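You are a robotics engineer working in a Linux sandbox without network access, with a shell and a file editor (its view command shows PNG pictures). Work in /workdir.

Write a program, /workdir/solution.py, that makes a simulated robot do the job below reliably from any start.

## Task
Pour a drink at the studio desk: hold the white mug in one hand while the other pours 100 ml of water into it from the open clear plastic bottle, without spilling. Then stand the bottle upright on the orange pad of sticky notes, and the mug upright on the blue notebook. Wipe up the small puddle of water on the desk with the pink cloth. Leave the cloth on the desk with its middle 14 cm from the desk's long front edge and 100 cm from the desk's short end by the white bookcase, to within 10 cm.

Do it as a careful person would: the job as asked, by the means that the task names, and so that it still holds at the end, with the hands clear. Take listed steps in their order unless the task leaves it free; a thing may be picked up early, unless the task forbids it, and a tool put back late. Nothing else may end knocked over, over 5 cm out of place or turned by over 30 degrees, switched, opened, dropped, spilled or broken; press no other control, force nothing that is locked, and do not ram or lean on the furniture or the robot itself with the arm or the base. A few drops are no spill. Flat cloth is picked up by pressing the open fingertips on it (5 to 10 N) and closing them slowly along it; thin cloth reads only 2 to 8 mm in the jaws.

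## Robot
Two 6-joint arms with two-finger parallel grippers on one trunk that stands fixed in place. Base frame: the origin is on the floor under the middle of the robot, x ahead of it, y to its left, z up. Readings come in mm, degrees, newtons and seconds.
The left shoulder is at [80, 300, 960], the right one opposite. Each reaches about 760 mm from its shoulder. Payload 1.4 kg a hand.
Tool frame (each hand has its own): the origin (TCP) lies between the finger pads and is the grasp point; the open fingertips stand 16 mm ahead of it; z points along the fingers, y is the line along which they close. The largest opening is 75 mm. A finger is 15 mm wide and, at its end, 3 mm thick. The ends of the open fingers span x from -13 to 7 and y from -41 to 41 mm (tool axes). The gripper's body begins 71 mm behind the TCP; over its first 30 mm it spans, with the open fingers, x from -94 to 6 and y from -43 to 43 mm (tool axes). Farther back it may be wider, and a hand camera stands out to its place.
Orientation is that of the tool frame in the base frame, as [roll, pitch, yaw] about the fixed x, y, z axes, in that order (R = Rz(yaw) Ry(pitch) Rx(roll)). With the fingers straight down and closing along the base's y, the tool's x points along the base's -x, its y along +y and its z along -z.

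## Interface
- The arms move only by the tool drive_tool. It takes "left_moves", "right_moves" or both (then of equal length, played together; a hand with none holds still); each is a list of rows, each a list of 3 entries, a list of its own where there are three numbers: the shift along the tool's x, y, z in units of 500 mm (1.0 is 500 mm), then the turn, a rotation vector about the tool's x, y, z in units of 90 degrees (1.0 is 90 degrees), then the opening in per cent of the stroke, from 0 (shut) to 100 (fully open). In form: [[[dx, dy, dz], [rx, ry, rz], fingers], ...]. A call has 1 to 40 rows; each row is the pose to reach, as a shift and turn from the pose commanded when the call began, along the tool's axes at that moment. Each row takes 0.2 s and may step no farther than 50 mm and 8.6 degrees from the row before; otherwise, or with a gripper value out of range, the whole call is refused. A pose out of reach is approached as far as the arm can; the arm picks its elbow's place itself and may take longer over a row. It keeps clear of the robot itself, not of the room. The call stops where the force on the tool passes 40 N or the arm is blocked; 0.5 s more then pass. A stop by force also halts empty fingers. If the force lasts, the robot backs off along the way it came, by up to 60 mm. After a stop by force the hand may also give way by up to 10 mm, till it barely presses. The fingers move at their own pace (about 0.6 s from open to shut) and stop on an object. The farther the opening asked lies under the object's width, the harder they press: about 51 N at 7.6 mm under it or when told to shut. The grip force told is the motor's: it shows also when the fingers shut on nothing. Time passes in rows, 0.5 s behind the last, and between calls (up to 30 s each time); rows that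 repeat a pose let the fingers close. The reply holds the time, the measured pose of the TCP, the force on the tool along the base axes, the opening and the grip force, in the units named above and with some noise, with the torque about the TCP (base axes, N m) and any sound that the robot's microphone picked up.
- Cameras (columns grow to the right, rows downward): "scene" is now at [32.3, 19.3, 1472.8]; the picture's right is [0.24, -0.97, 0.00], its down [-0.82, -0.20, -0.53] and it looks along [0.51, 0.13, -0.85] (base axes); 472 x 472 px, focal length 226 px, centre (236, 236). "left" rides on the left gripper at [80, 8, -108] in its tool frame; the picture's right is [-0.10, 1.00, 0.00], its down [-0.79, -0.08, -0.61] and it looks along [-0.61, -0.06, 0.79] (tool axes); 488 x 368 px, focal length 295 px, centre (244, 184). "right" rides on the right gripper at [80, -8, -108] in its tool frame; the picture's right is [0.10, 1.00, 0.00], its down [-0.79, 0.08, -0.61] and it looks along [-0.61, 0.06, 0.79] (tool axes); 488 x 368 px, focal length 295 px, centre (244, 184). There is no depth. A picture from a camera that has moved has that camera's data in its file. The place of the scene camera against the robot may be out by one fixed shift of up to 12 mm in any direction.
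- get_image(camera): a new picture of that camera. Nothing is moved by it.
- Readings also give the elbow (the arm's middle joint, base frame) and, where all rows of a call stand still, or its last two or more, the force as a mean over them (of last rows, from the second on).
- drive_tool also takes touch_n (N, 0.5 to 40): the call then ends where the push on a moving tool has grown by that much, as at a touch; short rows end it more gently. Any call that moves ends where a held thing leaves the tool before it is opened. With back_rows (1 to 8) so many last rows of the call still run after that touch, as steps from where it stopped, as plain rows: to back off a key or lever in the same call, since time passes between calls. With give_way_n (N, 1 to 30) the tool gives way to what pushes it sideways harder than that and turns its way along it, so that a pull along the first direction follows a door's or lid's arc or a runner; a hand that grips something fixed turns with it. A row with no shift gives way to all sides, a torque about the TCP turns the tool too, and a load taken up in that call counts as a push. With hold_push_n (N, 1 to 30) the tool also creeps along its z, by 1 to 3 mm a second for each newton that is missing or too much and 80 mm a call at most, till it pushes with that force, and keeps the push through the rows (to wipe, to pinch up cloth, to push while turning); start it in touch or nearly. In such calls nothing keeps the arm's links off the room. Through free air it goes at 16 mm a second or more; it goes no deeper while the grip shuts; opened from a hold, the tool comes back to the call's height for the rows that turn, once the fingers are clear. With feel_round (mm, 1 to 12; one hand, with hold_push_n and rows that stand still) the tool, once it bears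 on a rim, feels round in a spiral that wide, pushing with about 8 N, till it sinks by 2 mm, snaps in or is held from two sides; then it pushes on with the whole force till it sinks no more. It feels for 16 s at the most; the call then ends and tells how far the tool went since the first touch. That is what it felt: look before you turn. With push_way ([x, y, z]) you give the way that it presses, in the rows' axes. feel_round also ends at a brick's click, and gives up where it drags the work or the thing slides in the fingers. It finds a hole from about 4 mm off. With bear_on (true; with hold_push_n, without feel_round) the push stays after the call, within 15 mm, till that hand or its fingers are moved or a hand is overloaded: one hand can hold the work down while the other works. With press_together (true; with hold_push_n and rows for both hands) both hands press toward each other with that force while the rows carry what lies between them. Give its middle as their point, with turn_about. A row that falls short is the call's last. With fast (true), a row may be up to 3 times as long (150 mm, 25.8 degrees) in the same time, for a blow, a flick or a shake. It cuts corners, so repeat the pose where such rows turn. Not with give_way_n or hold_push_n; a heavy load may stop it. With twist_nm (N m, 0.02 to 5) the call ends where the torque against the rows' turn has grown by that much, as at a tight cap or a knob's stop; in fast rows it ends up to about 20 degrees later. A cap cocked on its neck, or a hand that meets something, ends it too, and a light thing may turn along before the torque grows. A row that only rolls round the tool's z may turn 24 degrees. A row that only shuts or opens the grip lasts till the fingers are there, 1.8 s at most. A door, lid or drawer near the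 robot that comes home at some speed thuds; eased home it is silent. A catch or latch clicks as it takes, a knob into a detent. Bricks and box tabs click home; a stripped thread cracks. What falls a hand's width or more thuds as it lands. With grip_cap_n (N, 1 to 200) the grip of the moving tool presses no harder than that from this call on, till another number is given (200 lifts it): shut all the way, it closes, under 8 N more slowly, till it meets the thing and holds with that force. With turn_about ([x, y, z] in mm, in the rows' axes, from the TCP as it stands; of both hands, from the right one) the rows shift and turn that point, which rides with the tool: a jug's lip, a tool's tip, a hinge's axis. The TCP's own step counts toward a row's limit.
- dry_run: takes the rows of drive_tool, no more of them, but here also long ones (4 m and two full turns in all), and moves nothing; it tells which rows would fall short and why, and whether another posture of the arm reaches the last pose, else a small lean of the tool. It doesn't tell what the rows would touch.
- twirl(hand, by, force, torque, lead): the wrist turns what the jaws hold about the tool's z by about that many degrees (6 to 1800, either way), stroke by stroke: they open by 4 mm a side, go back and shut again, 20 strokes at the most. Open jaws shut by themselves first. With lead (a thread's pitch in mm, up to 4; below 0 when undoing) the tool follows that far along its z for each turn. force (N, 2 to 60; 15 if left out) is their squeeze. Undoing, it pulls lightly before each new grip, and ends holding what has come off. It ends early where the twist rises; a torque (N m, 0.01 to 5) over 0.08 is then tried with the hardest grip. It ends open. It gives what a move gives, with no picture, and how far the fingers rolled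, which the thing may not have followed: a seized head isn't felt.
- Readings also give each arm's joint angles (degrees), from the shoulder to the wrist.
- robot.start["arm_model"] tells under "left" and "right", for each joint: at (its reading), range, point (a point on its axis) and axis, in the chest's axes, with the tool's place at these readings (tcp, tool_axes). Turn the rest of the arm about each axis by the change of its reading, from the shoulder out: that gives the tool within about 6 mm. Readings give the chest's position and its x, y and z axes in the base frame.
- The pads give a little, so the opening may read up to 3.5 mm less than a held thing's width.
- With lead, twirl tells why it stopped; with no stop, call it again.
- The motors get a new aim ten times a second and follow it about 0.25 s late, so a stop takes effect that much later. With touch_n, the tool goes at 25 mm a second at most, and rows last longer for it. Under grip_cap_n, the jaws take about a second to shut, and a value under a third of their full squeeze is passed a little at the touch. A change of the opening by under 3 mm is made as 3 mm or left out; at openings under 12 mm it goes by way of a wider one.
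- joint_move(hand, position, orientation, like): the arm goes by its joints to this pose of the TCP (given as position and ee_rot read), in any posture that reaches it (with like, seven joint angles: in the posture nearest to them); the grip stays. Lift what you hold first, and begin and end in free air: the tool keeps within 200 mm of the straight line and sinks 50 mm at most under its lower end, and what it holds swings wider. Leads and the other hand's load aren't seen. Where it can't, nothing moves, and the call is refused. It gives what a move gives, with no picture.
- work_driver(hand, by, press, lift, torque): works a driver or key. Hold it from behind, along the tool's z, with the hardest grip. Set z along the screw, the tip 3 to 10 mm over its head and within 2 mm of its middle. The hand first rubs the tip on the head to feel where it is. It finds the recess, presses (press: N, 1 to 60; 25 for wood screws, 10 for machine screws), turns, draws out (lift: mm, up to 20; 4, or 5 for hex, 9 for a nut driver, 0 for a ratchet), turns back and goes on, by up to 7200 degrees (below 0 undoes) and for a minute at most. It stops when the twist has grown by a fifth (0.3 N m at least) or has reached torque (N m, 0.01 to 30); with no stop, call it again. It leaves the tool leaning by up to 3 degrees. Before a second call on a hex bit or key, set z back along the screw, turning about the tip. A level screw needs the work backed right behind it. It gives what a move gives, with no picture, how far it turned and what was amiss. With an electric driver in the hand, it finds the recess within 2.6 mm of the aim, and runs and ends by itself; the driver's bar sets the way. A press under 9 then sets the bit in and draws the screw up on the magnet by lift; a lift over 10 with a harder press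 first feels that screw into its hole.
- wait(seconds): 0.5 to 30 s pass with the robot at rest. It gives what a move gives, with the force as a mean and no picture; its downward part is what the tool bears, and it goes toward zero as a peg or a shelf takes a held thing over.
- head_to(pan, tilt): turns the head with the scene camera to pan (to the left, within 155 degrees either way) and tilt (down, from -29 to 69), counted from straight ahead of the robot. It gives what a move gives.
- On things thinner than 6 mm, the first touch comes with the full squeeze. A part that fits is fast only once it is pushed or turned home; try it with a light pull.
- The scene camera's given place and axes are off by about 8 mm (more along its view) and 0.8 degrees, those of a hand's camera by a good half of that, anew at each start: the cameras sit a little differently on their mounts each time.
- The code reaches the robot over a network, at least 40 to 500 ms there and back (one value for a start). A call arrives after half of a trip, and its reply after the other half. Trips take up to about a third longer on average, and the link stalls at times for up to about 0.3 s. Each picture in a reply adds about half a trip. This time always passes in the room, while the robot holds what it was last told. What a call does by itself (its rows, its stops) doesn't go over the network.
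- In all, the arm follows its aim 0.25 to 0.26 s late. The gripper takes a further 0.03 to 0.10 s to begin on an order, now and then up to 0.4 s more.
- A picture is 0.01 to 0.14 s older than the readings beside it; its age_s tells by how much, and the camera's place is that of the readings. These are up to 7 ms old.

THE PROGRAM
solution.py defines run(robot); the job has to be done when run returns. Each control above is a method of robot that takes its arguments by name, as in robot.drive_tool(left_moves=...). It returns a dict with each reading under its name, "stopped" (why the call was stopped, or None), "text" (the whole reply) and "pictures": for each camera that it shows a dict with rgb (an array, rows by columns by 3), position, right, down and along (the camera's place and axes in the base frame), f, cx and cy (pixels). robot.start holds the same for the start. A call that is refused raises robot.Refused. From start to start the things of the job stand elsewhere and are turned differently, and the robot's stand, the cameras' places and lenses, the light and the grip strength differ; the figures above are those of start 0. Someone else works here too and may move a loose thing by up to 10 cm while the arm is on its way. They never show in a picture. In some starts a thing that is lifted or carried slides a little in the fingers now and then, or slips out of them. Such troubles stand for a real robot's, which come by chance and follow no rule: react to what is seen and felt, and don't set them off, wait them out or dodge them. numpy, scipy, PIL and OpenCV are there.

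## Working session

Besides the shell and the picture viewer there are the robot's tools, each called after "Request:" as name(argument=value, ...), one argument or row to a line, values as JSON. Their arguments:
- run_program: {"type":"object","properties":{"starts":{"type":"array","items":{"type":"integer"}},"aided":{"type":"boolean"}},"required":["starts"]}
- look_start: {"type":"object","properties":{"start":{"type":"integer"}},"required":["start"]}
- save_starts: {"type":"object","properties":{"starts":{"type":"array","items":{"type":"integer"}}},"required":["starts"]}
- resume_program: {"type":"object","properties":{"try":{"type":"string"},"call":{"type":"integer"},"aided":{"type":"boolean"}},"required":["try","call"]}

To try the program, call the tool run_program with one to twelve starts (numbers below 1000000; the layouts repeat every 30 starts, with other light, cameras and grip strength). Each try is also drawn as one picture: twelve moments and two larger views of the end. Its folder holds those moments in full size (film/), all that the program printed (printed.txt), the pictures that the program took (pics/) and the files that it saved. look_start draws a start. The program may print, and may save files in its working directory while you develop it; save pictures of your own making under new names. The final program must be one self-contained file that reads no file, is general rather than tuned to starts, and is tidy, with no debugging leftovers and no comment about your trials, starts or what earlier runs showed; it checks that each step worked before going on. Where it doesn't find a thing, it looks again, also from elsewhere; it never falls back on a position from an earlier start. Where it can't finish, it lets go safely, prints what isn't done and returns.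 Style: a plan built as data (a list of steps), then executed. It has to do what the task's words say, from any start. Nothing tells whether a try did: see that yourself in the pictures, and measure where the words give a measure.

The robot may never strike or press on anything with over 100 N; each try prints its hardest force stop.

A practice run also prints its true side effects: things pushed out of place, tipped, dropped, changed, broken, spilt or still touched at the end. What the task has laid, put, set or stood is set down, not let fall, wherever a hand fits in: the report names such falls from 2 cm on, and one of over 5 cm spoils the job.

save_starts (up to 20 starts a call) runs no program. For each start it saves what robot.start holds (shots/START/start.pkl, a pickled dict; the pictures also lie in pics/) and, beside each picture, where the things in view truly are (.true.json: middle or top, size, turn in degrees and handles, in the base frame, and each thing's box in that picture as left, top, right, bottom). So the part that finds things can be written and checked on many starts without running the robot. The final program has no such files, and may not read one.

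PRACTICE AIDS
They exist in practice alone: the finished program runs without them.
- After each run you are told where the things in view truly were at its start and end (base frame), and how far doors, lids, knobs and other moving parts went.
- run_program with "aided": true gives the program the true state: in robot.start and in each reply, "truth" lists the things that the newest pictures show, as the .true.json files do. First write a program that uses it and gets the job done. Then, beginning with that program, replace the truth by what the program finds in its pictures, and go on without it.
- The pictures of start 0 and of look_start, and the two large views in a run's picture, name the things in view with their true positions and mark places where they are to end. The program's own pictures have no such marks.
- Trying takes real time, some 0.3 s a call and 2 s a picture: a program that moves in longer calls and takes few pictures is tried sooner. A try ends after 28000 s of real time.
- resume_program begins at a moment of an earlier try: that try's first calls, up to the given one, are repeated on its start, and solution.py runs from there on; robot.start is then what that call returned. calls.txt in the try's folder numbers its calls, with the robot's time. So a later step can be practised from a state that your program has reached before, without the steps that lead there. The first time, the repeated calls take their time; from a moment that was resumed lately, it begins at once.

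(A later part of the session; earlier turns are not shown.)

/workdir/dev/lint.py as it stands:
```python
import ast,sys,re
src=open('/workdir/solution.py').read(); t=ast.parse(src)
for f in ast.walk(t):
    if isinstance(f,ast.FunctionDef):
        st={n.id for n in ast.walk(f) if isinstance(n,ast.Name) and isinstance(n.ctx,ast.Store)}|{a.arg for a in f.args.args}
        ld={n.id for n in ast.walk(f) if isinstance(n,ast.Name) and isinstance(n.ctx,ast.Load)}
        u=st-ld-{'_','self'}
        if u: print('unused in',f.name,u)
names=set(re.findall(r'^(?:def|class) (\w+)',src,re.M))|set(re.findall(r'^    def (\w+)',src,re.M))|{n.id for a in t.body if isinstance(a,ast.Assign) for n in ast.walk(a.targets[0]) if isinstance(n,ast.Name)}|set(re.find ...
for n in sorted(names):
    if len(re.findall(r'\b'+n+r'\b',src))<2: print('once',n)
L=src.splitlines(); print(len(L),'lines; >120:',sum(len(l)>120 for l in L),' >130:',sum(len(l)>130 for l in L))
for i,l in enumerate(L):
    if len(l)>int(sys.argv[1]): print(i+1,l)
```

```bash
cd /workdir && cat fin.sh && sh fin.sh; python3 dev/lint.py 120; grep -nE 'note\(|keep\(|off\(|TAP' solution.py; wc solution.py; cat runs/034_start170/notes.txt | head -60
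```

```text
# builds the final file: no tap, no notes
cat src/[a-y]_*.py | grep -vE '^\s*(if [^:]*: )?(note|keep|final_note)\(' > solution.py; python3 -m py_compile solution.py
1602 lines; >120: 0  >130: 0
 1602  8844 76629 solution.py
4 mug scene 0.84 [ 0.1 -0.  -0.1] [480.5 -16.9] NEW
4 bottle scene 0.67 [-0.8  0.1  0.8] [ 750.  -105.2] NEW
4 pad scene 0.91 [  43.  -209.9    0.9]
4 notebook scene 0.86 [-207.3  177.4    1.6]
11 bottle right 0.67 [-7.1 16.  -4.3] [759.3 -90. ] 
11 no mug right 0.24
11 pad right 0.84 [ 7.8 -0.6 11.4]
11 bottle right 0.71 [ -5.1 -14.4  -8.6] [761.3 -85.3] 
11 no mug right 0.44
11 pad right 0.86 [-3.   1.5  3.4]
11 bottle right 0.71 [-5.9 -1.3  6.9] [761.9 -83.9] 
11 mug right 0.52 [3.4 2.3 0.4] [490.5   1.8] 
11 pad right 0.83 [-5.1  1.5  7.6]
11 LEARN right [7.2 1.1 1.8] 0.51 [ -0.8  -1.8   0.1   0.4  -0.9   3.3  -1.4  -2.5 -11.2]
19 mug left 0.94 [  6.6 -24.2  24.9] [490.9  -1.2] 
19 no bottle left 0.32
19 mug left 1.03 [-2.   1.5  2.9] [490.3  -1. ] 
19 bottle left 0.57 [-7.2 -4.3 -8. ] [755.5 -87.6] 
19 mug left 1.02 [-0.5  3.2  4.5] [491.6  -1.4] 
19 bottle left 0.46 [10.6  2.6 -7.6] [753.9 -88.2] 
19 LEARN left [ 0.8 -0.5  5.5] 0.53 [ 0.1  0.8 -0.1  5.1  2.   0.6 19.3 -3.2 -4.3]
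21 mug left 1.03 [ 2.1 -1.4  5.9] [489.8  -1.2] 
21 GRASP 54.97 75 105
25 mug left 0.84 [ 2.   0.8 -0.1] [489.4  -1.4] 
27 mug left 0.8 [ 2.   1.5 -0.3] [488.8  -1.1] 
29 at [-2.5  0.8 -1.9] 0.68 [ 0.1  0.7 -1.8]
31 held mug 0.53 [ -9.6 -36.3  -6.2] 1.69 6.5 
33 held mug 0.59 [ -9.7 -36.8  -5.6] 0.5 6.5 
36 held mug 0.51 [ -9.5 -36.3  -6.3] 0.5 6.5 
41 down mug [-0.6 -0.5  0.2] [2.6, -0.6, 0.6]
47 mug left 1.01 [-2.   2.   4.8] [482.1  13.1] NEW
47 GRASP 155.8 90 105
52 mug left 1.05 [-1.   1.3 -0.3] [477.8  17.2] 
56 mug left 1.0 [-0.4  1.6 -0.8] [477.4  18.3] 
58 at [1.4 0.5 3.3] 0.9 [-1.1  2.1 -3.4]
60 held mug 0.82 [ -8.3 -34.3  -6.2] 1.13 6.8 
63 held mug 0.79 [ -8.4 -34.6  -5.8] 0.85 6.8 
65 held mug 0.85 [ -9.3 -36.4  -4.1] 1.13 6.5 
67 bottle right 0.72 [ 2.6  2.9 -3.1] [747.4 -83.2] 
67 pad right 0.75 [-3.6  1.7  4.3]
71 bottle right 0.81 [17.  -2.4  1.4] [748.2 -82.9] 
73 bottle right 0.73 [11.9 -2.2  1.2] [749.6 -82.2] 
76 bottle right 0.76 [ 6.2 -1.2  1.6] [750.5 -81.9] 
78 at [0.7 0.7 1.6] 0.6 [ 2.  -0.6  0. ] 
80 held bottle 0.52 [104.1   0.4  22.6] 0.96 60.2 
82 held bottle 0.51 [103.9   1.   22.9] 0.44 60.2 
82 SEAT [-1.6  0.2  1.3]
84 held bottle 0.49 [104.2   0.9  22.5] 0.38 60.2 
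84 SEAT [-1.6  0.2  1.3]
86 held mug 0.85 [ -9.2 -36.4  -3.9] 0.12 6.5 
90 neck 0.73 [ 11.5  -0.4 -12.9] 67.96 
94 neck 0.69 [ 15.6   0.2 -16.3] 68.17 
97 neck 0.71 [ 14.    2.2 -15. ] 69.97 
101 neck 0.77 [ 10.4   4.9 -12. ] 72.12 
104 held mug 0.76 [ -9.  -36.3  -3.9] 0.11 6.5 
104 level 17.5 -0.04
104 POUR 72.0 0.0 171.2 [0. 0. 0.]
104 neck 0.75 [ 10.8   4.7 -12.3] 72.06 
107 held mug 0.77 [ -9.1 -36.4  -3.8] 0.09 6.5 
107 level 18.0 -0.01
```

Request:
run_program(
  starts=[171,172,173,174,175,176,177,178,179,187,191,193],
)

```text
start 171: the program ran to its end; ended at 385 s after 229 calls; force stops 0; side effects: none; picture: runs/035_start171/film.png
truly, at the start (base frame, mm): mug middle [601.0, 166.0, 797.0], turned -56.0 degrees; water bottle middle [738.0, -24.0, 856.0], turned -134.0 degrees; sticky notes middle [626.0, -127.0, 755.0], turned -55.0 degrees; blue notebook middle [390.0, 225.0, 758.0], turned 107.0 degrees; pink microfibre cloth middle [516.0, 664.0, 756.0], its own corners [[428.0, 594.0, 752.0], [438.0, 590.0, 754.0], [440.0, 589.0, 757.0], [434.0, 604.0, 763.0]], 28% lying open; desk side leaf top [785.0, -163.0, 750.0], turned -45.0 degrees; notebook cover middle [390.0, 226.0, 767.0], turned to -0.0 degrees (shut 0.0, open 178.0); ratchet screwdriver middle [295.0, 469.0, 768.0], turned -123.0 degrees; battery charger middle [771.0, 163.0, 765.0], turned -45.0 degrees; knob controller middle [234.0, 689.0, 832.0], turned -46.0 degrees; lid middle [728.0, 64.0, 756.0], turned -45.0 degrees; controller stand middle [242.0, 692.0, 820.0], turned -45.0 degrees; marker pen middle [827.0, 332.0, 759.0], turned 43.0 degrees
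truly, at the end (base frame, mm): mug middle [385.0, 214.0, 815.0], turned -111.0 degrees; water bottle middle [633.0, -125.0, 866.0], turned -139.0 degrees; sticky notes middle [626.0, -127.0, 755.0], turned -55.0 degrees; blue notebook middle [390.0, 225.0, 758.0], turned 107.0 degrees; pink microfibre cloth middle [507.0, 90.0, 768.0], its own corners [[415.0, 58.0, 751.0], [423.0, 51.0, 758.0], [424.0, 47.0, 763.0], [423.0, 66.0, 777.0]], 17% lying open; desk side leaf top [785.0, -163.0, 750.0], turned -45.0 degrees; ratchet screwdriver middle [295.0, 469.0, 768.0], turned -123.0 degrees; bit case lid middle [290.0, 551.0, 763.0], turned to -0.0 degrees (shut 0.0, open 150.0); bit case middle [290.0, 552.0, 756.0], turned -72.0 degrees; notebook cover middle [390.0, 226.0, 767.0], turned to -0.0 degrees (shut 0.0, open 178.0); spare lead plug middle [435.0, 650.0, 753.0], turned 62.0 degrees; controller cord middle [457.0, 751.0, 778.0]
truly, parts that move: notebook cover turns from 0 (shut) to 178 (open) degrees: -0 at the start, -0 to -0 on the way, -0 at the end; bit case lid turns from 0 (shut) to 150 (open) degrees: -0 at the start, -0 to -0 on the way, -0 at the end; charger switch slides from 0 (shut) to 10 (open) mm: 0 at the start, 0 to 0 on the way, 0 at the end; tape record key slides from 0 (shut) to 4 (open) mm: -0 at the start, -0 to -0 on the way, -0 at the end; tape play key slides from 0 (shut) to 4 (open) mm: -0 at the start, -0 to -0 on the way, -0 at the end; fourth encoder knob turns from -140 (shut) to 140 (open) degrees: -0 at the start, -0 to -0 on the way, -0 at the end; eighth encoder knob turns from -140 (shut) to 140 (open) degrees: -0 at the start, -0 to -0 on the way, -0 at the end; twelfth encoder knob turns from -140 (shut) to 140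 (open) degrees: -0 at the start, -0 to -0 on the way, -0 at the end
Done; the mug holds about 100 ml.

start 172: the program ran to its end; ended at 357 s after 205 calls; force stops 0; side effects: none; picture: runs/035_start172/film.png
truly, at the start (base frame, mm): mug middle [513.0, 112.0, 797.0], turned 114.0 degrees; water bottle middle [720.0, -35.0, 856.0], turned 39.0 degrees; sticky notes middle [754.0, -186.0, 755.0], turned 129.0 degrees; blue notebook middle [343.0, 233.0, 758.0], turned -70.0 degrees; pink microfibre cloth middle [481.0, 629.0, 756.0], its own corners [[393.0, 558.0, 752.0], [403.0, 554.0, 754.0], [404.0, 554.0, 757.0], [399.0, 569.0, 763.0]], 28% lying open; desk side leaf top [750.0, -198.0, 750.0], turned -45.0 degrees; notebook cover middle [343.0, 233.0, 767.0], turned to -0.0 degrees (shut 0.0, open 178.0); ratchet screwdriver middle [259.0, 434.0, 768.0], turned -123.0 degrees; battery charger middle [735.0, 127.0, 765.0], turned -45.0 degrees; charger switch middle [723.0, 83.0, 775.0], slid to 0.0 (shut 0.0, open 10.0); knob controller middle [199.0, 654.0, 832.0], turned -46.0 degrees; marker pen middle [792.0, 297.0, 759.0], turned 43.0 degrees; controller stand middle [207.0, 656.0, 820.0], turned -45.0 degrees; lid middle [693.0, 28.0, 756.0], turned -45.0 degrees
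truly, at the end (base frame, mm): mug middle [332.0, 251.0, 815.0], turned 100.0 degrees; water bottle middle [755.0, -187.0, 866.0], turned 27.0 degrees; sticky notes middle [755.0, -186.0, 755.0], turned 129.0 degrees; blue notebook middle [343.0, 233.0, 758.0], turned -70.0 degrees; pink microfibre cloth middle [464.0, 81.0, 769.0], its own corners [[413.0, 115.0, 751.0], [370.0, 67.0, 751.0], [371.0, 62.0, 753.0], [378.0, 86.0, 759.0]], 17% lying open; desk side leaf top [750.0, -198.0, 750.0], turned -45.0 degrees; ratchet screwdriver middle [259.0, 434.0, 768.0], turned -123.0 degrees; bit case lid middle [255.0, 516.0, 763.0], turned to -0.0 degrees (shut 0.0, open 150.0); bit case middle [255.0, 516.0, 756.0], turned -72.0 degrees; notebook cover middle [343.0, 233.0, 767.0], turned to -0.0 degrees (shut 0.0, open 178.0); knob controller middle [199.0, 654.0, 832.0], turned -46.0 degrees; controller cord middle [421.0, 715.0, 778.0]
truly, parts that move: notebook cover turns from 0 (shut) to 178 (open) degrees: -0 at the start, -0 to -0 on the way, -0 at the end; charger switch slides from 0 (shut) to 10 (open) mm: 0 at the start, 0 to 0 on the way, 0 at the end; bit case lid turns from 0 (shut) to 150 (open) degrees: -0 at the start, -0 to -0 on the way, -0 at the end; tape record key slides from 0 (shut) to 4 (open) mm: -0 at the start, -0 to -0 on the way, -0 at the end; cassette lid turns from 0 (shut) to 100 (open) degrees: -0 at the start, -0 to -0 on the way, -0 at the end; sixteenth encoder knob turns from -140 (shut) to 140 (open) degrees: -0 at the start, -0 to -0 on the way, -0 at the end; twelfth encoder knob turns from -140 (shut) to 140 (open) degrees: -0 at the start, -0 to -0 on the way, -0 at the end; eighth encoder knob turns from -140 (shut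) to 140 (open) degrees: -0 at the start, -0 to -0 on the way, -0 at the end
Done; the mug holds about 99 ml.

start 173: the program ran to its end; ended at 381 s after 224 calls; force stops 0; side effects: none; picture: runs/035_start173/film.png
truly, at the start (base frame, mm): mug middle [461.0, 1.0, 797.0], turned 70.0 degrees; water bottle middle [588.0, -206.0, 856.0], turned -152.0 degrees; sticky notes middle [795.0, -274.0, 755.0], turned -168.0 degrees; blue notebook middle [297.0, 124.0, 758.0], turned -174.0 degrees; pink microfibre cloth middle [481.0, 558.0, 756.0], its own corners [[393.0, 487.0, 752.0], [403.0, 483.0, 754.0], [404.0, 483.0, 757.0], [399.0, 498.0, 763.0]], 28% lying open; desk side leaf top [750.0, -269.0, 750.0], turned -45.0 degrees; ratchet screwdriver middle [259.0, 363.0, 768.0], turned -123.0 degrees; notebook cover middle [297.0, 124.0, 767.0], turned to -0.0 degrees (shut 0.0, open 178.0); bit case lid middle [255.0, 445.0, 763.0], turned to -0.0 degrees (shut 0.0, open 150.0); bit case middle [255.0, 445.0, 756.0], turned -72.0 degrees; eleventh encoder knob middle [193.0, 560.0, 842.0], turned to -0.0 degrees (shut -140.0, open 140.0); fifteenth encoder knob middle [177.0, 544.0, 828.0], turned to -0.0 degrees (shut -140.0, open 140.0); seventh encoder knob middle [209.0, 575.0, 856.0], turned to -0.0 degrees (shut -140.0, open 140.0); third encoder knob middle [225.0, 591.0, 870.0], turned to -0.0 degrees (shut -140.0, open 140.0); knob controller middle [199.0, 583.0, 832.0], turned -46.0 degrees; tenth encoder knob middle [175.0, 578.0, 842.0], turned to -0.0 degrees (shut -140.0, open 140.0)
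truly, at the end (base frame, mm): mug middle [294.0, 145.0, 815.0], turned 78.0 degrees; water bottle middle [790.0, -270.0, 866.0], turned -160.0 degrees; sticky notes middle [796.0, -274.0, 755.0], turned -168.0 degrees; blue notebook middle [297.0, 124.0, 758.0], turned -174.0 degrees; pink microfibre cloth middle [490.0, -14.0, 769.0], its own corners [[497.0, 40.0, 751.0], [435.0, 77.0, 751.0], [439.0, 81.0, 752.0], [455.0, 85.0, 753.0]], 20% lying open; desk side leaf top [750.0, -269.0, 750.0], turned -45.0 degrees; controller plug middle [273.0, 561.0, 856.0], turned 44.0 degrees; bit case lid middle [255.0, 445.0, 763.0], turned to -0.0 degrees (shut 0.0, open 150.0); bit case middle [255.0, 445.0, 756.0], turned -72.0 degrees; knob controller middle [199.0, 583.0, 832.0], turned -46.0 degrees; ratchet screwdriver middle [259.0, 363.0, 768.0], turned -123.0 degrees; spare lead plug middle [399.0, 542.0, 753.0], turned 61.0 degrees; controller stand middle [207.0, 586.0, 820.0], turned -45.0 degrees; controller cord middle [421.0, 645.0, 778.0]; notebook cover middle [297.0, 124.0, 767.0], turned to -0.0 degrees (shut 0.0, open 178.0)
truly, parts that move: notebook cover turns from 0 (shut) to 178 (open) degrees: -0 at the start, -0 to -0 on the way, -0 at the end; bit case lid turns from 0 (shut) to 150 (open) degrees: -0 at the start, -0 to -0 on the way, -0 at the end; eleventh encoder knob turns from -140 (shut) to 140 (open) degrees: -0 at the start, -0 to -0 on the way, -0 at the end; fifteenth encoder knob turns from -140 (shut) to 140 (open) degrees: -0 at the start, -0 to -0 on the way, -0 at the end; seventh encoder knob turns from -140 (shut) to 140 (open) degrees: -0 at the start, -0 to -0 on the way, -0 at the end; third encoder knob turns from -140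 (shut) to 140 (open) degrees: -0 at the start, -0 to -0 on the way, -0 at the end; tenth encoder knob turns from -140 (shut) to 140 (open) degrees: -0 at the start, -0 to -0 on the way, -0 at the end; second encoder knob turns from -140 (shut) to 140 (open) degrees: -0 at the start, -0 to -0 on the way, -0 at the end
Done; the mug holds about 102 ml.

start 174: the program ran to its end; ended at 371 s after 218 calls; force stops 0; side effects: none; picture: runs/035_start174/film.png
truly, at the start (base frame, mm): mug middle [558.0, 120.0, 797.0], turned 60.0 degrees; water bottle middle [551.0, -50.0, 856.0], turned 9.0 degrees; sticky notes middle [614.0, -163.0, 755.0], turned -176.0 degrees; blue notebook middle [347.0, 232.0, 758.0], turned 80.0 degrees; pink microfibre cloth middle [481.0, 629.0, 756.0], its own corners [[393.0, 558.0, 752.0], [403.0, 554.0, 754.0], [404.0, 554.0, 757.0], [399.0, 569.0, 763.0]], 28% lying open; desk side leaf top [750.0, -198.0, 750.0], turned -45.0 degrees; notebook cover middle [347.0, 233.0, 767.0], turned to -0.0 degrees (shut 0.0, open 178.0); ratchet screwdriver middle [259.0, 434.0, 768.0], turned -123.0 degrees; battery charger middle [735.0, 127.0, 765.0], turned -45.0 degrees; knob controller middle [199.0, 654.0, 832.0], turned -46.0 degrees; marker pen middle [792.0, 297.0, 759.0], turned 43.0 degrees; controller stand middle [207.0, 656.0, 820.0], turned -45.0 degrees; lid middle [693.0, 28.0, 756.0], turned -45.0 degrees
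truly, at the end (base frame, mm): mug middle [350.0, 224.0, 815.0], turned -80.0 degrees; water bottle middle [613.0, -165.0, 866.0], turned -4.0 degrees; sticky notes middle [614.0, -163.0, 755.0], turned -176.0 degrees; blue notebook middle [347.0, 232.0, 758.0], turned 80.0 degrees; pink microfibre cloth middle [478.0, 67.0, 768.0], its own corners [[385.0, 51.0, 751.0], [387.0, 70.0, 762.0], [386.0, 64.0, 767.0], [395.0, 84.0, 784.0]], 16% lying open; desk side leaf top [750.0, -198.0, 750.0], turned -45.0 degrees; ratchet screwdriver middle [259.0, 434.0, 768.0], turned -123.0 degrees; bit case lid middle [255.0, 516.0, 763.0], turned to -0.0 degrees (shut 0.0, open 150.0); bit case middle [255.0, 516.0, 756.0], turned -72.0 degrees; notebook cover middle [347.0, 233.0, 767.0], turned to -0.0 degrees (shut 0.0, open 178.0); spare lead plug middle [399.0, 613.0, 753.0], turned 61.0 degrees; controller cord middle [421.0, 715.0, 778.0]
truly, parts that move: notebook cover turns from 0 (shut) to 178 (open) degrees: -0 at the start, -0 to -0 on the way, -0 at the end; bit case lid turns from 0 (shut) to 150 (open) degrees: -0 at the start, -0 to -0 on the way, -0 at the end; charger switch slides from 0 (shut) to 10 (open) mm: 0 at the start, 0 to 0 on the way, 0 at the end; tape record key slides from 0 (shut) to 4 (open) mm: -0 at the start, -0 to -0 on the way, -0 at the end; tape play key slides from 0 (shut) to 4 (open) mm: -0 at the start, -0 to -0 on the way, -0 at the end; tape rewind key slides from 0 (shut) to 4 (open) mm: -0 at the start, -0 to -0 on the way, -0 at the end; sixteenth encoder knob turns from -140 (shut) to 140 (open) degrees: -0 at the start, -0 to -0 on the way, -0 at the end; fifteenth encoder knob turns from -140 (shut) to 140 (open) degrees: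 -0 at the start, -0 to -0 on the way, -0 at the end
Done; the mug holds about 101 ml.

start 175: the program ran to its end; ended at 313 s after 216 calls; force stops 0; side effects: none; picture: runs/035_start175/film.png
truly, at the start (base frame, mm): mug middle [527.0, 92.0, 797.0], turned 143.0 degrees; water bottle middle [596.0, -131.0, 856.0], turned 160.0 degrees; sticky notes middle [669.0, -216.0, 755.0], turned 76.0 degrees; blue notebook middle [331.0, 167.0, 758.0], turned -18.0 degrees; pink microfibre cloth middle [481.0, 558.0, 756.0], its own corners [[393.0, 487.0, 752.0], [403.0, 483.0, 754.0], [404.0, 483.0, 757.0], [399.0, 498.0, 763.0]], 28% lying open; desk side leaf top [750.0, -269.0, 750.0], turned -45.0 degrees; notebook cover middle [331.0, 167.0, 767.0], turned to -0.0 degrees (shut 0.0, open 178.0); ratchet screwdriver middle [259.0, 363.0, 768.0], turned -123.0 degrees; bit case lid middle [255.0, 445.0, 763.0], turned to -0.0 degrees (shut 0.0, open 150.0); knob controller middle [199.0, 583.0, 832.0], turned -46.0 degrees; lid middle [693.0, -42.0, 756.0], turned -45.0 degrees; marker pen middle [792.0, 226.0, 759.0], turned 43.0 degrees; battery charger middle [735.0, 57.0, 765.0], turned -45.0 degrees; charger switch middle [723.0, 13.0, 775.0], slid to 0.0 (shut 0.0, open 10.0)
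truly, at the end (base frame, mm): mug middle [314.0, 164.0, 815.0], turned 171.0 degrees; water bottle middle [668.0, -212.0, 866.0], turned 150.0 degrees; sticky notes middle [669.0, -216.0, 755.0], turned 76.0 degrees; blue notebook middle [331.0, 167.0, 758.0], turned -18.0 degrees; pink microfibre cloth middle [488.0, 19.0, 768.0], its own corners [[393.0, -22.0, 759.0], [403.0, -25.0, 763.0], [402.0, -25.0, 769.0], [403.0, -6.0, 781.0]], 18% lying open; desk side leaf top [750.0, -269.0, 750.0], turned -45.0 degrees; controller plug middle [273.0, 561.0, 856.0], turned 44.0 degrees; bit case lid middle [255.0, 445.0, 763.0], turned to -0.0 degrees (shut 0.0, open 150.0); bit case middle [255.0, 445.0, 756.0], turned -72.0 degrees; knob controller middle [199.0, 583.0, 832.0], turned -46.0 degrees; ratchet screwdriver middle [259.0, 363.0, 768.0], turned -123.0 degrees; spare lead plug middle [399.0, 542.0, 753.0], turned 61.0 degrees; controller stand middle [207.0, 586.0, 820.0], turned -45.0 degrees; controller cord middle [421.0, 645.0, 778.0]; notebook cover middle [331.0, 167.0, 767.0], turned to -0.0 degrees (shut 0.0, open 178.0)
truly, parts that move: notebook cover turns from 0 (shut) to 178 (open) degrees: -0 at the start, -0 to -0 on the way, -0 at the end; bit case lid turns from 0 (shut) to 150 (open) degrees: -0 at the start, -0 to -0 on the way, -0 at the end; charger switch slides from 0 (shut) to 10 (open) mm: 0 at the start, 0 to 0 on the way, 0 at the end; delete key slides from 0 (shut) to 1 (open) mm: -0 at the start, -0 to -0 on the way, -0 at the end; enter key slides from 0 (shut) to 1 (open) mm: -0 at the start, -0 to -0 on the way, -0 at the end; second shift key slides from 0 (shut) to 1 (open) mm: -0 at the start, -0 to -0 on the way,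 -0 at the end; close bracket key slides from 0 (shut) to 1 (open) mm: -0 at the start, -0 to -0 on the way, -0 at the end; down key slides from 0 (shut) to 1 (open) mm: -0 at the start, -0 to -0 on the way, -0 at the end
Done; the mug holds about 98 ml.

start 176: the program ran to its end; ended at 332 s after 227 calls; force stops 0; side effects: none; picture: runs/035_start176/film.png
truly, at the start (base frame, mm): mug middle [376.0, 82.0, 797.0], turned 53.0 degrees; water bottle middle [598.0, 77.0, 856.0], turned -148.0 degrees; sticky notes middle [695.0, -98.0, 755.0], turned 146.0 degrees; blue notebook middle [303.0, 234.0, 758.0], turned -42.0 degrees; pink microfibre cloth middle [481.0, 629.0, 756.0], its own corners [[393.0, 558.0, 752.0], [403.0, 554.0, 754.0], [404.0, 554.0, 757.0], [399.0, 569.0, 763.0]], 28% lying open; desk side leaf top [750.0, -198.0, 750.0], turned -45.0 degrees; notebook cover middle [303.0, 234.0, 767.0], turned to -0.0 degrees (shut 0.0, open 178.0); ratchet screwdriver middle [259.0, 434.0, 768.0], turned -123.0 degrees; battery charger middle [735.0, 127.0, 765.0], turned -45.0 degrees; knob controller middle [199.0, 654.0, 832.0], turned -46.0 degrees; charger switch middle [723.0, 83.0, 775.0], slid to 0.0 (shut 0.0, open 10.0); controller stand middle [207.0, 656.0, 820.0], turned -45.0 degrees; marker pen middle [792.0, 297.0, 759.0], turned 43.0 degrees; lid middle [693.0, 28.0, 756.0], turned -45.0 degrees; thirteenth encoder knob middle [142.0, 651.0, 828.0], turned to -0.0 degrees (shut -140.0, open 140.0); ninth encoder knob middle [158.0, 667.0, 842.0], turned to -0.0 degrees (shut -140.0, open 140.0)
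truly, at the end (base frame, mm): mug middle [302.0, 255.0, 815.0], turned 104.0 degrees; water bottle middle [696.0, -96.0, 866.0], turned -166.0 degrees; sticky notes middle [695.0, -98.0, 755.0], turned 146.0 degrees; blue notebook middle [303.0, 234.0, 758.0], turned -42.0 degrees; pink microfibre cloth middle [448.0, 102.0, 765.0], its own corners [[360.0, 49.0, 751.0], [362.0, 51.0, 755.0], [363.0, 49.0, 758.0], [365.0, 90.0, 763.0]], 20% lying open; desk side leaf top [750.0, -198.0, 750.0], turned -45.0 degrees; ratchet screwdriver middle [259.0, 434.0, 768.0], turned -123.0 degrees; bit case lid middle [255.0, 516.0, 763.0], turned to -0.0 degrees (shut 0.0, open 150.0); bit case middle [255.0, 516.0, 756.0], turned -72.0 degrees; notebook cover middle [303.0, 234.0, 767.0], turned to -0.0 degrees (shut 0.0, open 178.0); spare lead plug middle [399.0, 613.0, 753.0], turned 61.0 degrees; controller cord middle [421.0, 715.0, 778.0]
truly, parts that move: notebook cover turns from 0 (shut) to 178 (open) degrees: -0 at the start, -0 to -0 on the way, -0 at the end; charger switch slides from 0 (shut) to 10 (open) mm: 0 at the start, 0 to 0 on the way, 0 at the end; thirteenth encoder knob turns from -140 (shut) to 140 (open) degrees: -0 at the start, -0 to -0 on the way, -0 at the end; ninth encoder knob turns from -140 (shut) to 140 (open) degrees: -0 at the start, -0 to -0 on the way, -0 at the end; first encoder knob turns from -140 (shut) to 140 (open) degrees: -0 at the start, -0 to -0 on the way, -0 at the end; fifth encoder knob turns from -140 (shut) to 140 (open) degrees: -0 at the start, -0 to -0 on the way, -0 at the end; bit case lid turns from 0 (shut) to 150 (open) degrees: -0 at the start, -0 to -0 on the way, -0 at the end; fourth encoder knob turns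 from -140 (shut) to 140 (open) degrees: -0 at the start, -0 to -0 on the way, -0 at the end
Done; the mug holds about 100 ml.

start 177: the program ran to its end; ended at 322 s after 210 calls; force stops 0; side effects: none; picture: runs/035_start177/film.png
truly, at the start (base frame, mm): mug middle [507.0, 51.0, 797.0], turned -180.0 degrees; water bottle middle [605.0, -89.0, 856.0], turned 120.0 degrees; sticky notes middle [721.0, -126.0, 755.0], turned 91.0 degrees; blue notebook middle [387.0, 230.0, 758.0], turned 42.0 degrees; pink microfibre cloth middle [516.0, 594.0, 756.0], its own corners [[428.0, 523.0, 752.0], [438.0, 519.0, 754.0], [440.0, 519.0, 757.0], [434.0, 533.0, 763.0]], 28% lying open; desk side leaf top [785.0, -233.0, 750.0], turned -45.0 degrees; notebook cover middle [387.0, 231.0, 767.0], turned to -0.0 degrees (shut 0.0, open 178.0); ratchet screwdriver middle [295.0, 398.0, 768.0], turned -123.0 degrees; bit case lid middle [290.0, 481.0, 763.0], turned to -0.0 degrees (shut 0.0, open 150.0); bit case middle [290.0, 481.0, 756.0], turned -72.0 degrees; eleventh encoder knob middle [228.0, 595.0, 842.0], turned to -0.0 degrees (shut -140.0, open 140.0); seventh encoder knob middle [244.0, 611.0, 856.0], turned to -0.0 degrees (shut -140.0, open 140.0); third encoder knob middle [261.0, 626.0, 870.0], turned to -0.0 degrees (shut -140.0, open 140.0); knob controller middle [234.0, 618.0, 832.0], turned -46.0 degrees; tenth encoder knob middle [211.0, 613.0, 842.0], turned to -0.0 degrees (shut -140.0, open 140.0); sixth encoder knob middle [227.0, 629.0, 856.0], turned to -0.0 degrees (shut -140.0, open 140.0)
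truly, at the end (base frame, mm): mug middle [367.0, 232.0, 815.0], turned -163.0 degrees; water bottle middle [714.0, -128.0, 866.0], turned 117.0 degrees; sticky notes middle [721.0, -126.0, 755.0], turned 91.0 degrees; blue notebook middle [387.0, 230.0, 758.0], turned 42.0 degrees; pink microfibre cloth middle [496.0, 37.0, 768.0], its own corners [[400.0, 52.0, 751.0], [404.0, 40.0, 755.0], [405.0, 39.0, 758.0], [411.0, 60.0, 765.0]], 18% lying open; desk side leaf top [785.0, -233.0, 750.0], turned -45.0 degrees; controller plug middle [308.0, 596.0, 856.0], turned 44.0 degrees; sixteenth encoder knob middle [229.0, 562.0, 828.0], turned to -0.0 degrees (shut -140.0, open 140.0); bit case lid middle [290.0, 481.0, 763.0], turned to -0.0 degrees (shut 0.0, open 150.0); ratchet screwdriver middle [295.0, 398.0, 768.0], turned -123.0 degrees; bit case middle [290.0, 481.0, 756.0], turned -72.0 degrees; knob controller middle [234.0, 618.0, 832.0], turned -46.0 degrees; controller stand middle [242.0, 621.0, 820.0], turned -45.0 degrees; spare lead plug middle [435.0, 578.0, 753.0], turned 61.0 degrees; notebook cover middle [387.0, 231.0, 767.0], turned to -0.0 degrees (shut 0.0, open 178.0); controller cord middle [457.0, 680.0, 778.0]
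truly, parts that move: notebook cover turns from 0 (shut) to 178 (open) degrees: -0 at the start, -0 to -0 on the way, -0 at the end; bit case lid turns from 0 (shut) to 150 (open) degrees: -0 at the start, -0 to -0 on the way, -0 at the end; eleventh encoder knob turns from -140 (shut) to 140 (open) degrees: -0 at the start, -0 to -0 on the way, -0 at the end; seventh encoder knob turns from -140 (shut) to 140 (open) degrees: -0 at the start, -0 to -0 on the way, -0 at the end; third encoder knob turns from -140 (shut) to 140 (open) degrees: -0 at the start, -0 to -0 on the way, -0 at the end; tenth encoder knob turns from -140 (shut) to 140 (open) degrees: -0 at the start, -0 to -0 on the way, -0 at the end; sixth encoder knob turns from -140 (shut) to 140 (open) degrees: -0 at the start, -0 to -0 on the way, -0 at the end; second encoder knob turns from -140 (shut) to 140 (open) degrees: -0 at the start, -0 to -0 on the way, -0 at the end
Done; the mug holds about 98 ml.

start 178: the program ran to its end; ended at 454 s after 233 calls; force stops 0; side effects: none; picture: runs/035_start178/film.png
truly, at the start (base frame, mm): mug middle [490.0, 37.0, 797.0], turned 11.0 degrees; water bottle middle [574.0, -161.0, 856.0], turned 172.0 degrees; sticky notes middle [677.0, -246.0, 755.0], turned -118.0 degrees; blue notebook middle [335.0, 187.0, 758.0], turned -80.0 degrees; pink microfibre cloth middle [481.0, 558.0, 756.0], its own corners [[393.0, 487.0, 752.0], [403.0, 483.0, 754.0], [404.0, 483.0, 757.0], [399.0, 498.0, 763.0]], 28% lying open; desk side leaf top [750.0, -269.0, 750.0], turned -45.0 degrees; notebook cover middle [335.0, 187.0, 767.0], turned to -0.0 degrees (shut 0.0, open 178.0); ratchet screwdriver middle [259.0, 363.0,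 768.0], turned -123.0 degrees; bit case lid middle [255.0, 445.0, 763.0], turned to -0.0 degrees (shut 0.0, open 150.0); bit case middle [255.0, 445.0, 756.0], turned -72.0 degrees; eleventh encoder knob middle [193.0, 560.0, 842.0], turned to -0.0 degrees (shut -140.0, open 140.0); fifteenth encoder knob middle [177.0, 544.0, 828.0], turned to -0.0 degrees (shut -140.0, open 140.0); seventh encoder knob middle [209.0, 575.0, 856.0], turned to -0.0 degrees (shut -140.0, open 140.0); third encoder knob middle [225.0, 591.0, 870.0], turned to -0.0 degrees (shut -140.0, open 140.0); knob controller middle [199.0, 583.0, 832.0], turned -46.0 degrees; tenth encoder knob middle [175.0, 578.0, 842.0], turned to -0.0 degrees (shut -140.0, open 140.0)
truly, at the end (base frame, mm): mug middle [336.0, 173.0, 815.0], turned -83.0 degrees; water bottle middle [677.0, -247.0, 866.0], turned 166.0 degrees; sticky notes middle [677.0, -246.0, 755.0], turned -118.0 degrees; blue notebook middle [335.0, 187.0, 758.0], turned -80.0 degrees; pink microfibre cloth middle [476.0, 31.0, 766.0], its own corners [[383.0, 0.0, 751.0], [389.0, -12.0, 751.0], [386.0, -14.0, 754.0], [379.0, 7.0, 758.0]], 19% lying open; desk side leaf top [750.0, -269.0, 750.0], turned -45.0 degrees; controller plug middle [273.0, 561.0, 856.0], turned 44.0 degrees; bit case lid middle [255.0, 445.0, 763.0], turned to -0.0 degrees (shut 0.0, open 150.0); bit case middle [255.0, 445.0, 756.0], turned -72.0 degrees; knob controller middle [199.0, 583.0, 832.0], turned -46.0 degrees; ratchet screwdriver middle [259.0, 363.0, 768.0], turned -123.0 degrees; spare lead plug middle [399.0, 542.0, 753.0], turned 61.0 degrees; controller stand middle [207.0, 586.0, 820.0], turned -45.0 degrees; controller cord middle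 [421.0, 645.0, 778.0]; notebook cover middle [335.0, 187.0, 767.0], turned to -0.0 degrees (shut 0.0, open 178.0)
truly, parts that move: notebook cover turns from 0 (shut) to 178 (open) degrees: -0 at the start, -0 to -0 on the way, -0 at the end; bit case lid turns from 0 (shut) to 150 (open) degrees: -0 at the start, -0 to -0 on the way, -0 at the end; eleventh encoder knob turns from -140 (shut) to 140 (open) degrees: -0 at the start, -0 to -0 on the way, -0 at the end; fifteenth encoder knob turns from -140 (shut) to 140 (open) degrees: -0 at the start, -0 to -0 on the way, -0 at the end; seventh encoder knob turns from -140 (shut) to 140 (open) degrees: -0 at the start, -0 to -0 on the way, -0 at the end; third encoder knob turns from -140 (shut) to 140 (open) degrees: -0 at the start, -0 to -0 on the way, -0 at the end; tenth encoder knob turns from -140 (shut) to 140 (open) degrees: -0 at the start, -0 to -0 on the way, -0 at the end; second encoder knob turns from -140 (shut) to 140 (open) degrees: -0 at the start, -0 to -0 on the way, -0 at the end
Done; the mug holds about 100 ml.

start 179: the program ran to its end; ended at 421 s after 258 calls; force stops 0; side effects: none; picture: runs/035_start179/film.png
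truly, at the start (base frame, mm): mug middle [517.0, 69.0, 797.0], turned 3.0 degrees; water bottle middle [581.0, -98.0, 856.0], turned 133.0 degrees; sticky notes middle [705.0, -121.0, 755.0], turned -11.0 degrees; blue notebook middle [312.0, 219.0, 758.0], turned -116.0 degrees; pink microfibre cloth middle [481.0, 629.0, 756.0], its own corners [[393.0, 558.0, 752.0], [403.0, 554.0, 754.0], [404.0, 554.0, 757.0], [399.0, 569.0, 763.0]], 28% lying open; desk side leaf top [750.0, -198.0, 750.0], turned -45.0 degrees; notebook cover middle [312.0, 218.0, 767.0], turned to -0.0 degrees (shut 0.0, open 178.0); ratchet screwdriver middle [259.0, 434.0, 768.0], turned -123.0 degrees; battery charger middle [735.0, 127.0, 765.0], turned -45.0 degrees; knob controller middle [199.0, 654.0, 832.0], turned -46.0 degrees; controller stand middle [207.0, 656.0, 820.0], turned -45.0 degrees; marker pen middle [792.0, 297.0, 759.0], turned 43.0 degrees; lid middle [693.0, 28.0, 756.0], turned -45.0 degrees
truly, at the end (base frame, mm): mug middle [303.0, 209.0, 815.0], turned -128.0 degrees; water bottle middle [699.0, -128.0, 866.0], turned 126.0 degrees; sticky notes middle [705.0, -121.0, 755.0], turned -11.0 degrees; blue notebook middle [312.0, 219.0, 758.0], turned -116.0 degrees; pink microfibre cloth middle [483.0, 61.0, 767.0], its own corners [[384.0, 38.0, 751.0], [389.0, 43.0, 754.0], [390.0, 44.0, 757.0], [394.0, 63.0, 759.0]], 19% lying open; desk side leaf top [750.0, -198.0, 750.0], turned -45.0 degrees; ratchet screwdriver middle [259.0, 434.0, 768.0], turned -123.0 degrees; bit case lid middle [255.0, 516.0, 763.0], turned to -0.0 degrees (shut 0.0, open 150.0); bit case middle [255.0, 516.0, 756.0], turned -72.0 degrees; notebook cover middle [312.0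, 218.0, 767.0], turned to -0.0 degrees (shut 0.0, open 178.0); controller stand middle [207.0, 656.0, 820.0], turned -45.0 degrees; controller cord middle [421.0, 715.0, 778.0]
truly, parts that move: notebook cover turns from 0 (shut) to 178 (open) degrees: -0 at the start, -0 to -0 on the way, -0 at the end; bit case lid turns from 0 (shut) to 150 (open) degrees: -0 at the start, -0 to -0 on the way, -0 at the end; charger switch slides from 0 (shut) to 10 (open) mm: 0 at the start, 0 to 0 on the way, 0 at the end; tape record key slides from 0 (shut) to 4 (open) mm: -0 at the start, -0 to -0 on the way, -0 at the end; tape play key slides from 0 (shut) to 4 (open) mm: -0 at the start, -0 to -0 on the way, -0 at the end; tape rewind key slides from 0 (shut) to 4 (open) mm: -0 at the start, -0 to -0 on the way, -0 at the end; sixteenth encoder knob turns from -140 (shut) to 140 (open) degrees: -0 at the start, -0 to -0 on the way, -0 at the end; twelfth encoder knob turns from -140 (shut) to 140 (open) degrees: -0 at the start, -0 to -0 on the way, -0 at the end
pour 100 ml into the mug: the bottle has slid in the fingers
Done; the mug holds about 101 ml.

start 187: the program ran to its end; ended at 372 s after 234 calls; force stops 0; side effects: none; picture: runs/035_start187/film.png
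truly, at the start (base frame, mm): mug middle [582.0, 22.0, 797.0], turned -48.0 degrees; water bottle middle [637.0, -88.0, 856.0], turned -36.0 degrees; sticky notes middle [568.0, -217.0, 755.0], turned 47.0 degrees; blue notebook middle [276.0, 116.0, 758.0], turned 68.0 degrees; pink microfibre cloth middle [481.0, 558.0, 756.0], its own corners [[393.0, 487.0, 752.0], [403.0, 483.0, 754.0], [404.0, 483.0, 757.0], [399.0, 498.0, 763.0]], 28% lying open; desk side leaf top [750.0, -269.0, 750.0], turned -45.0 degrees; ratchet screwdriver middle [259.0, 363.0, 768.0], turned -123.0 degrees; bit case lid middle [255.0, 445.0, 763.0], turned to -0.0 degrees (shut 0.0, open 150.0); bit case middle [255.0, 445.0, 756.0], turned -72.0 degrees; notebook cover middle [276.0, 116.0, 767.0], turned to -0.0 degrees (shut 0.0, open 178.0); knob controller middle [199.0, 583.0, 832.0], turned -46.0 degrees; controller stand middle [207.0, 586.0, 820.0], turned -45.0 degrees; lid middle [693.0, -42.0, 756.0], turned -45.0 degrees; marker pen middle [792.0, 226.0, 759.0], turned 43.0 degrees; battery charger middle [735.0, 57.0, 765.0], turned -45.0 degrees
truly, at the end (base frame, mm): mug middle [258.0, 108.0, 815.0], turned -117.0 degrees; water bottle middle [570.0, -219.0, 866.0], turned -47.0 degrees; sticky notes middle [568.0, -217.0, 755.0], turned 47.0 degrees; blue notebook middle [276.0, 116.0, 758.0], turned 68.0 degrees; pink microfibre cloth middle [460.0, -2.0, 768.0], its own corners [[360.0, -32.0, 759.0], [367.0, -32.0, 765.0], [368.0, -32.0, 770.0], [372.0, -14.0, 780.0]], 18% lying open; desk side leaf top [750.0, -269.0, 750.0], turned -45.0 degrees; controller plug middle [273.0, 561.0, 856.0], turned 44.0 degrees; fourth encoder knob middle [243.0,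 573.0, 870.0], turned to -0.0 degrees (shut -140.0, open 140.0); eighth encoder knob middle [226.0, 557.0, 856.0], turned to -0.0 degrees (shut -140.0, open 140.0); twelfth encoder knob middle [210.0, 542.0, 842.0], turned to -0.0 degrees (shut -140.0, open 140.0); bit case lid middle [255.0, 445.0, 763.0], turned to -0.0 degrees (shut 0.0, open 150.0); bit case middle [255.0, 445.0, 756.0], turned -72.0 degrees; knob controller middle [199.0, 583.0, 832.0], turned -46.0 degrees; ratchet screwdriver middle [259.0, 363.0, 768.0], turned -123.0 degrees; spare lead plug middle [399.0, 542.0, 753.0], turned 61.0 degrees; controller stand middle [207.0, 586.0, 820.0], turned -45.0 degrees
truly, parts that move: bit case lid turns from 0 (shut) to 150 (open) degrees: -0 at the start, -0 to -0 on the way, -0 at the end; notebook cover turns from 0 (shut) to 178 (open) degrees: -0 at the start, -0 to -0 on the way, -0 at the end; backslash key slides from 0 (shut) to 1 (open) mm: -0 at the start, -0 to -0 on the way, -0 at the end; delete key slides from 0 (shut) to 1 (open) mm: -0 at the start, -0 to -0 on the way, -0 at the end; right key slides from 0 (shut) to 1 (open) mm: -0 at the start, -0 to -0 on the way, -0 at the end; charger switch slides from 0 (shut) to 10 (open) mm: 0 at the start, 0 to 0 on the way, 0 at the end; fourth encoder knob turns from -140 (shut) to 140 (open) degrees: -0 at the start, -0 to -0 on the way, -0 at the end; eighth encoder knob turns from -140 (shut) to 140 (open) degrees: -0 at the start, -0 to -0 on the way, -0 at the end
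pour 100 ml into the mug: the mug is no longer where it was
Done; the mug holds about 98 ml.

start 191: the program ran to its end; ended at 346 s after 216 calls; force stops 0; side effects: none; picture: runs/035_start191/film.png
truly, at the start (base frame, mm): mug middle [400.0, 91.0, 797.0], turned 47.0 degrees; water bottle middle [547.0, 52.0, 856.0], turned 125.0 degrees; sticky notes middle [594.0, -33.0, 755.0], turned -53.0 degrees; blue notebook middle [343.0, 260.0, 758.0], turned -50.0 degrees; desk side leaf top [750.0, -127.0, 750.0], turned -45.0 degrees; notebook cover middle [343.0, 260.0, 767.0], turned to -0.0 degrees (shut 0.0, open 178.0); bit case lid middle [255.0, 587.0, 763.0], turned to -0.0 degrees (shut 0.0, open 150.0); battery charger middle [735.0, 198.0, 765.0], turned -45.0 degrees; lid middle [693.0, 99.0, 756.0], turned -45.0 degrees; marker pen middle [792.0, 368.0, 759.0], turned 43.0 degrees; rechargeable cell middle [766.0, 118.0, 757.0], turned -59.0 degrees
truly, at the end (base frame, mm): mug middle [343.0, 275.0, 815.0], turned 103.0 degrees; water bottle middle [597.0, -31.0, 866.0], turned 116.0 degrees; sticky notes middle [594.0, -33.0, 755.0], turned -53.0 degrees; blue notebook middle [343.0, 260.0, 758.0], turned -50.0 degrees; pink microfibre cloth middle [478.0, 146.0, 767.0], its own corners [[386.0, 112.0, 773.0], [393.0, 111.0, 786.0], [389.0, 116.0, 791.0], [394.0, 133.0, 794.0]], 19% lying open; desk side leaf top [750.0, -127.0, 750.0], turned -45.0 degrees; ratchet screwdriver middle [259.0, 504.0, 768.0], turned -123.0 degrees; notebook cover middle [343.0, 260.0, 767.0], turned to -0.0 degrees (shut 0.0, open 178.0); bit case lid middle [255.0, 587.0, 763.0], turned to -0.0 degrees (shut 0.0, open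 150.0); bit case middle [255.0, 587.0, 756.0], turned -72.0 degrees; spare lead plug middle [400.0, 684.0, 753.0], turned 59.0 degrees; controller cord middle [421.0, 786.0, 778.0]
truly, parts that move: notebook cover turns from 0 (shut) to 178 (open) degrees: -0 at the start, -0 to -0 on the way, -0 at the end; bit case lid turns from 0 (shut) to 150 (open) degrees: -0 at the start, -0 to -0 on the way, -0 at the end; twelfth encoder knob turns from -140 (shut) to 140 (open) degrees: -0 at the start, -0 to -0 on the way, -0 at the end; eighth encoder knob turns from -140 (shut) to 140 (open) degrees: -0 at the start, -0 to -0 on the way, -0 at the end; sixteenth encoder knob turns from -140 (shut) to 140 (open) degrees: -0 at the start, -0 to -0 on the way, -0 at the end; fourth encoder knob turns from -140 (shut) to 140 (open) degrees: -0 at the start, -0 to -0 on the way, -0 at the end; eleventh encoder knob turns from -140 (shut) to 140 (open) degrees: -0 at the start, -0 to -0 on the way, -0 at the end; charger switch slides from 0 (shut) to 10 (open) mm: 0 at the start, 0 to 0 on the way, 0 at the end
Done; the mug holds about 100 ml.

start 193: the program ran to its end; ended at 422 s after 237 calls; force stops 0; side effects: none; picture: runs/035_start193/film.png
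truly, at the start (base frame, mm): mug middle [504.0, -8.0, 797.0], turned -161.0 degrees; water bottle middle [549.0, -127.0, 856.0], turned 132.0 degrees; sticky notes middle [728.0, -124.0, 755.0], turned -135.0 degrees; blue notebook middle [342.0, 149.0, 758.0], turned 151.0 degrees; pink microfibre cloth middle [481.0, 558.0, 756.0], its own corners [[393.0, 487.0, 752.0], [403.0, 483.0, 754.0], [404.0, 483.0, 757.0], [399.0, 498.0, 763.0]], 28% lying open; desk side leaf top [750.0, -269.0, 750.0], turned -45.0 degrees; notebook cover middle [342.0, 149.0, 767.0], turned to -0.0 degrees (shut 0.0, open 178.0); ratchet screwdriver middle [259.0, 363.0, 768.0], turned -123.0 degrees; bit case lid middle [255.0, 445.0, 763.0], turned to -0.0 degrees (shut 0.0, open 150.0); bit case middle [255.0, 445.0, 756.0], turned -72.0 degrees; knob controller middle [199.0, 583.0, 832.0], turned -46.0 degrees; controller stand middle [207.0, 586.0, 820.0], turned -45.0 degrees; ninth encoder knob middle [158.0, 596.0, 842.0], turned to -0.0 degrees (shut -140.0, open 140.0); first encoder knob middle [191.0, 627.0, 870.0], turned to -0.0 degrees (shut -140.0, open 140.0); lid middle [693.0, -42.0, 756.0], turned -45.0 degrees; marker pen middle [792.0, 226.0, 759.0], turned 43.0 degrees
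truly, at the end (base frame, mm): mug middle [325.0, 142.0, 815.0], turned -152.0 degrees; water bottle middle [723.0, -128.0, 866.0], turned 127.0 degrees; sticky notes middle [728.0, -124.0, 755.0], turned -135.0 degrees; blue notebook middle [342.0, 149.0, 758.0], turned 151.0 degrees; pink microfibre cloth middle [481.0, 11.0, 767.0], its own corners [[382.0, -7.0, 751.0], [393.0, -19.0, 753.0], [391.0, -11.0, 757.0], [395.0, 5.0, 771.0]], 21% lying open; desk side leaf top [750.0, -269.0, 750.0], turned -45.0 degrees; controller plug middle [273.0, 561.0, 856.0], turned 44.0 degrees; bit case lid middle [255.0, 445.0, 763.0], turned to -0.0 degrees (shut 0.0, open 150.0); bit case middle [255.0, 445.0, 756.0], turned -72.0 degrees; knob controller middle [199.0, 583.0, 832.0], turned -46.0 degrees; ratchet screwdriver middle [259.0, 363.0, 768.0], turned -123.0 degrees; spare lead plug middle [399.0, 542.0, 753.0], turned 61.0 degrees; controller stand middle [207.0, 586.0, 820.0], turned -45.0 degrees; controller cord middle [421.0, 645.0, 778.0]; notebook cover middle [342.0, 149.0, 767.0], turned to -0.0 degrees (shut 0.0, open 178.0)
truly, parts that move: notebook cover turns from 0 (shut) to 178 (open) degrees: -0 at the start, -0 to -0 on the way, -0 at the end; bit case lid turns from 0 (shut) to 150 (open) degrees: -0 at the start, -0 to -0 on the way, -0 at the end; ninth encoder knob turns from -140 (shut) to 140 (open) degrees: -0 at the start, -0 to -0 on the way, -0 at the end; first encoder knob turns from -140 (shut) to 140 (open) degrees: -0 at the start, -0 to -0 on the way, -0 at the end; backslash key slides from 0 (shut) to 1 (open) mm: -0 at the start, -0 to -0 on the way, -0 at the end; fourth encoder knob turns from -140 (shut) to 140 (open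) degrees: -0 at the start, -0 to -0 on the way, -0 at the end; eighth encoder knob turns from -140 (shut) to 140 (open) degrees: -0 at the start, -0 to -0 on the way, -0 at the end; third encoder knob turns from -140 (shut) to 140 (open) degrees: -0 at the start, -0 to -0 on the way, -0 at the end
Done; the mug holds about 100 ml.
```

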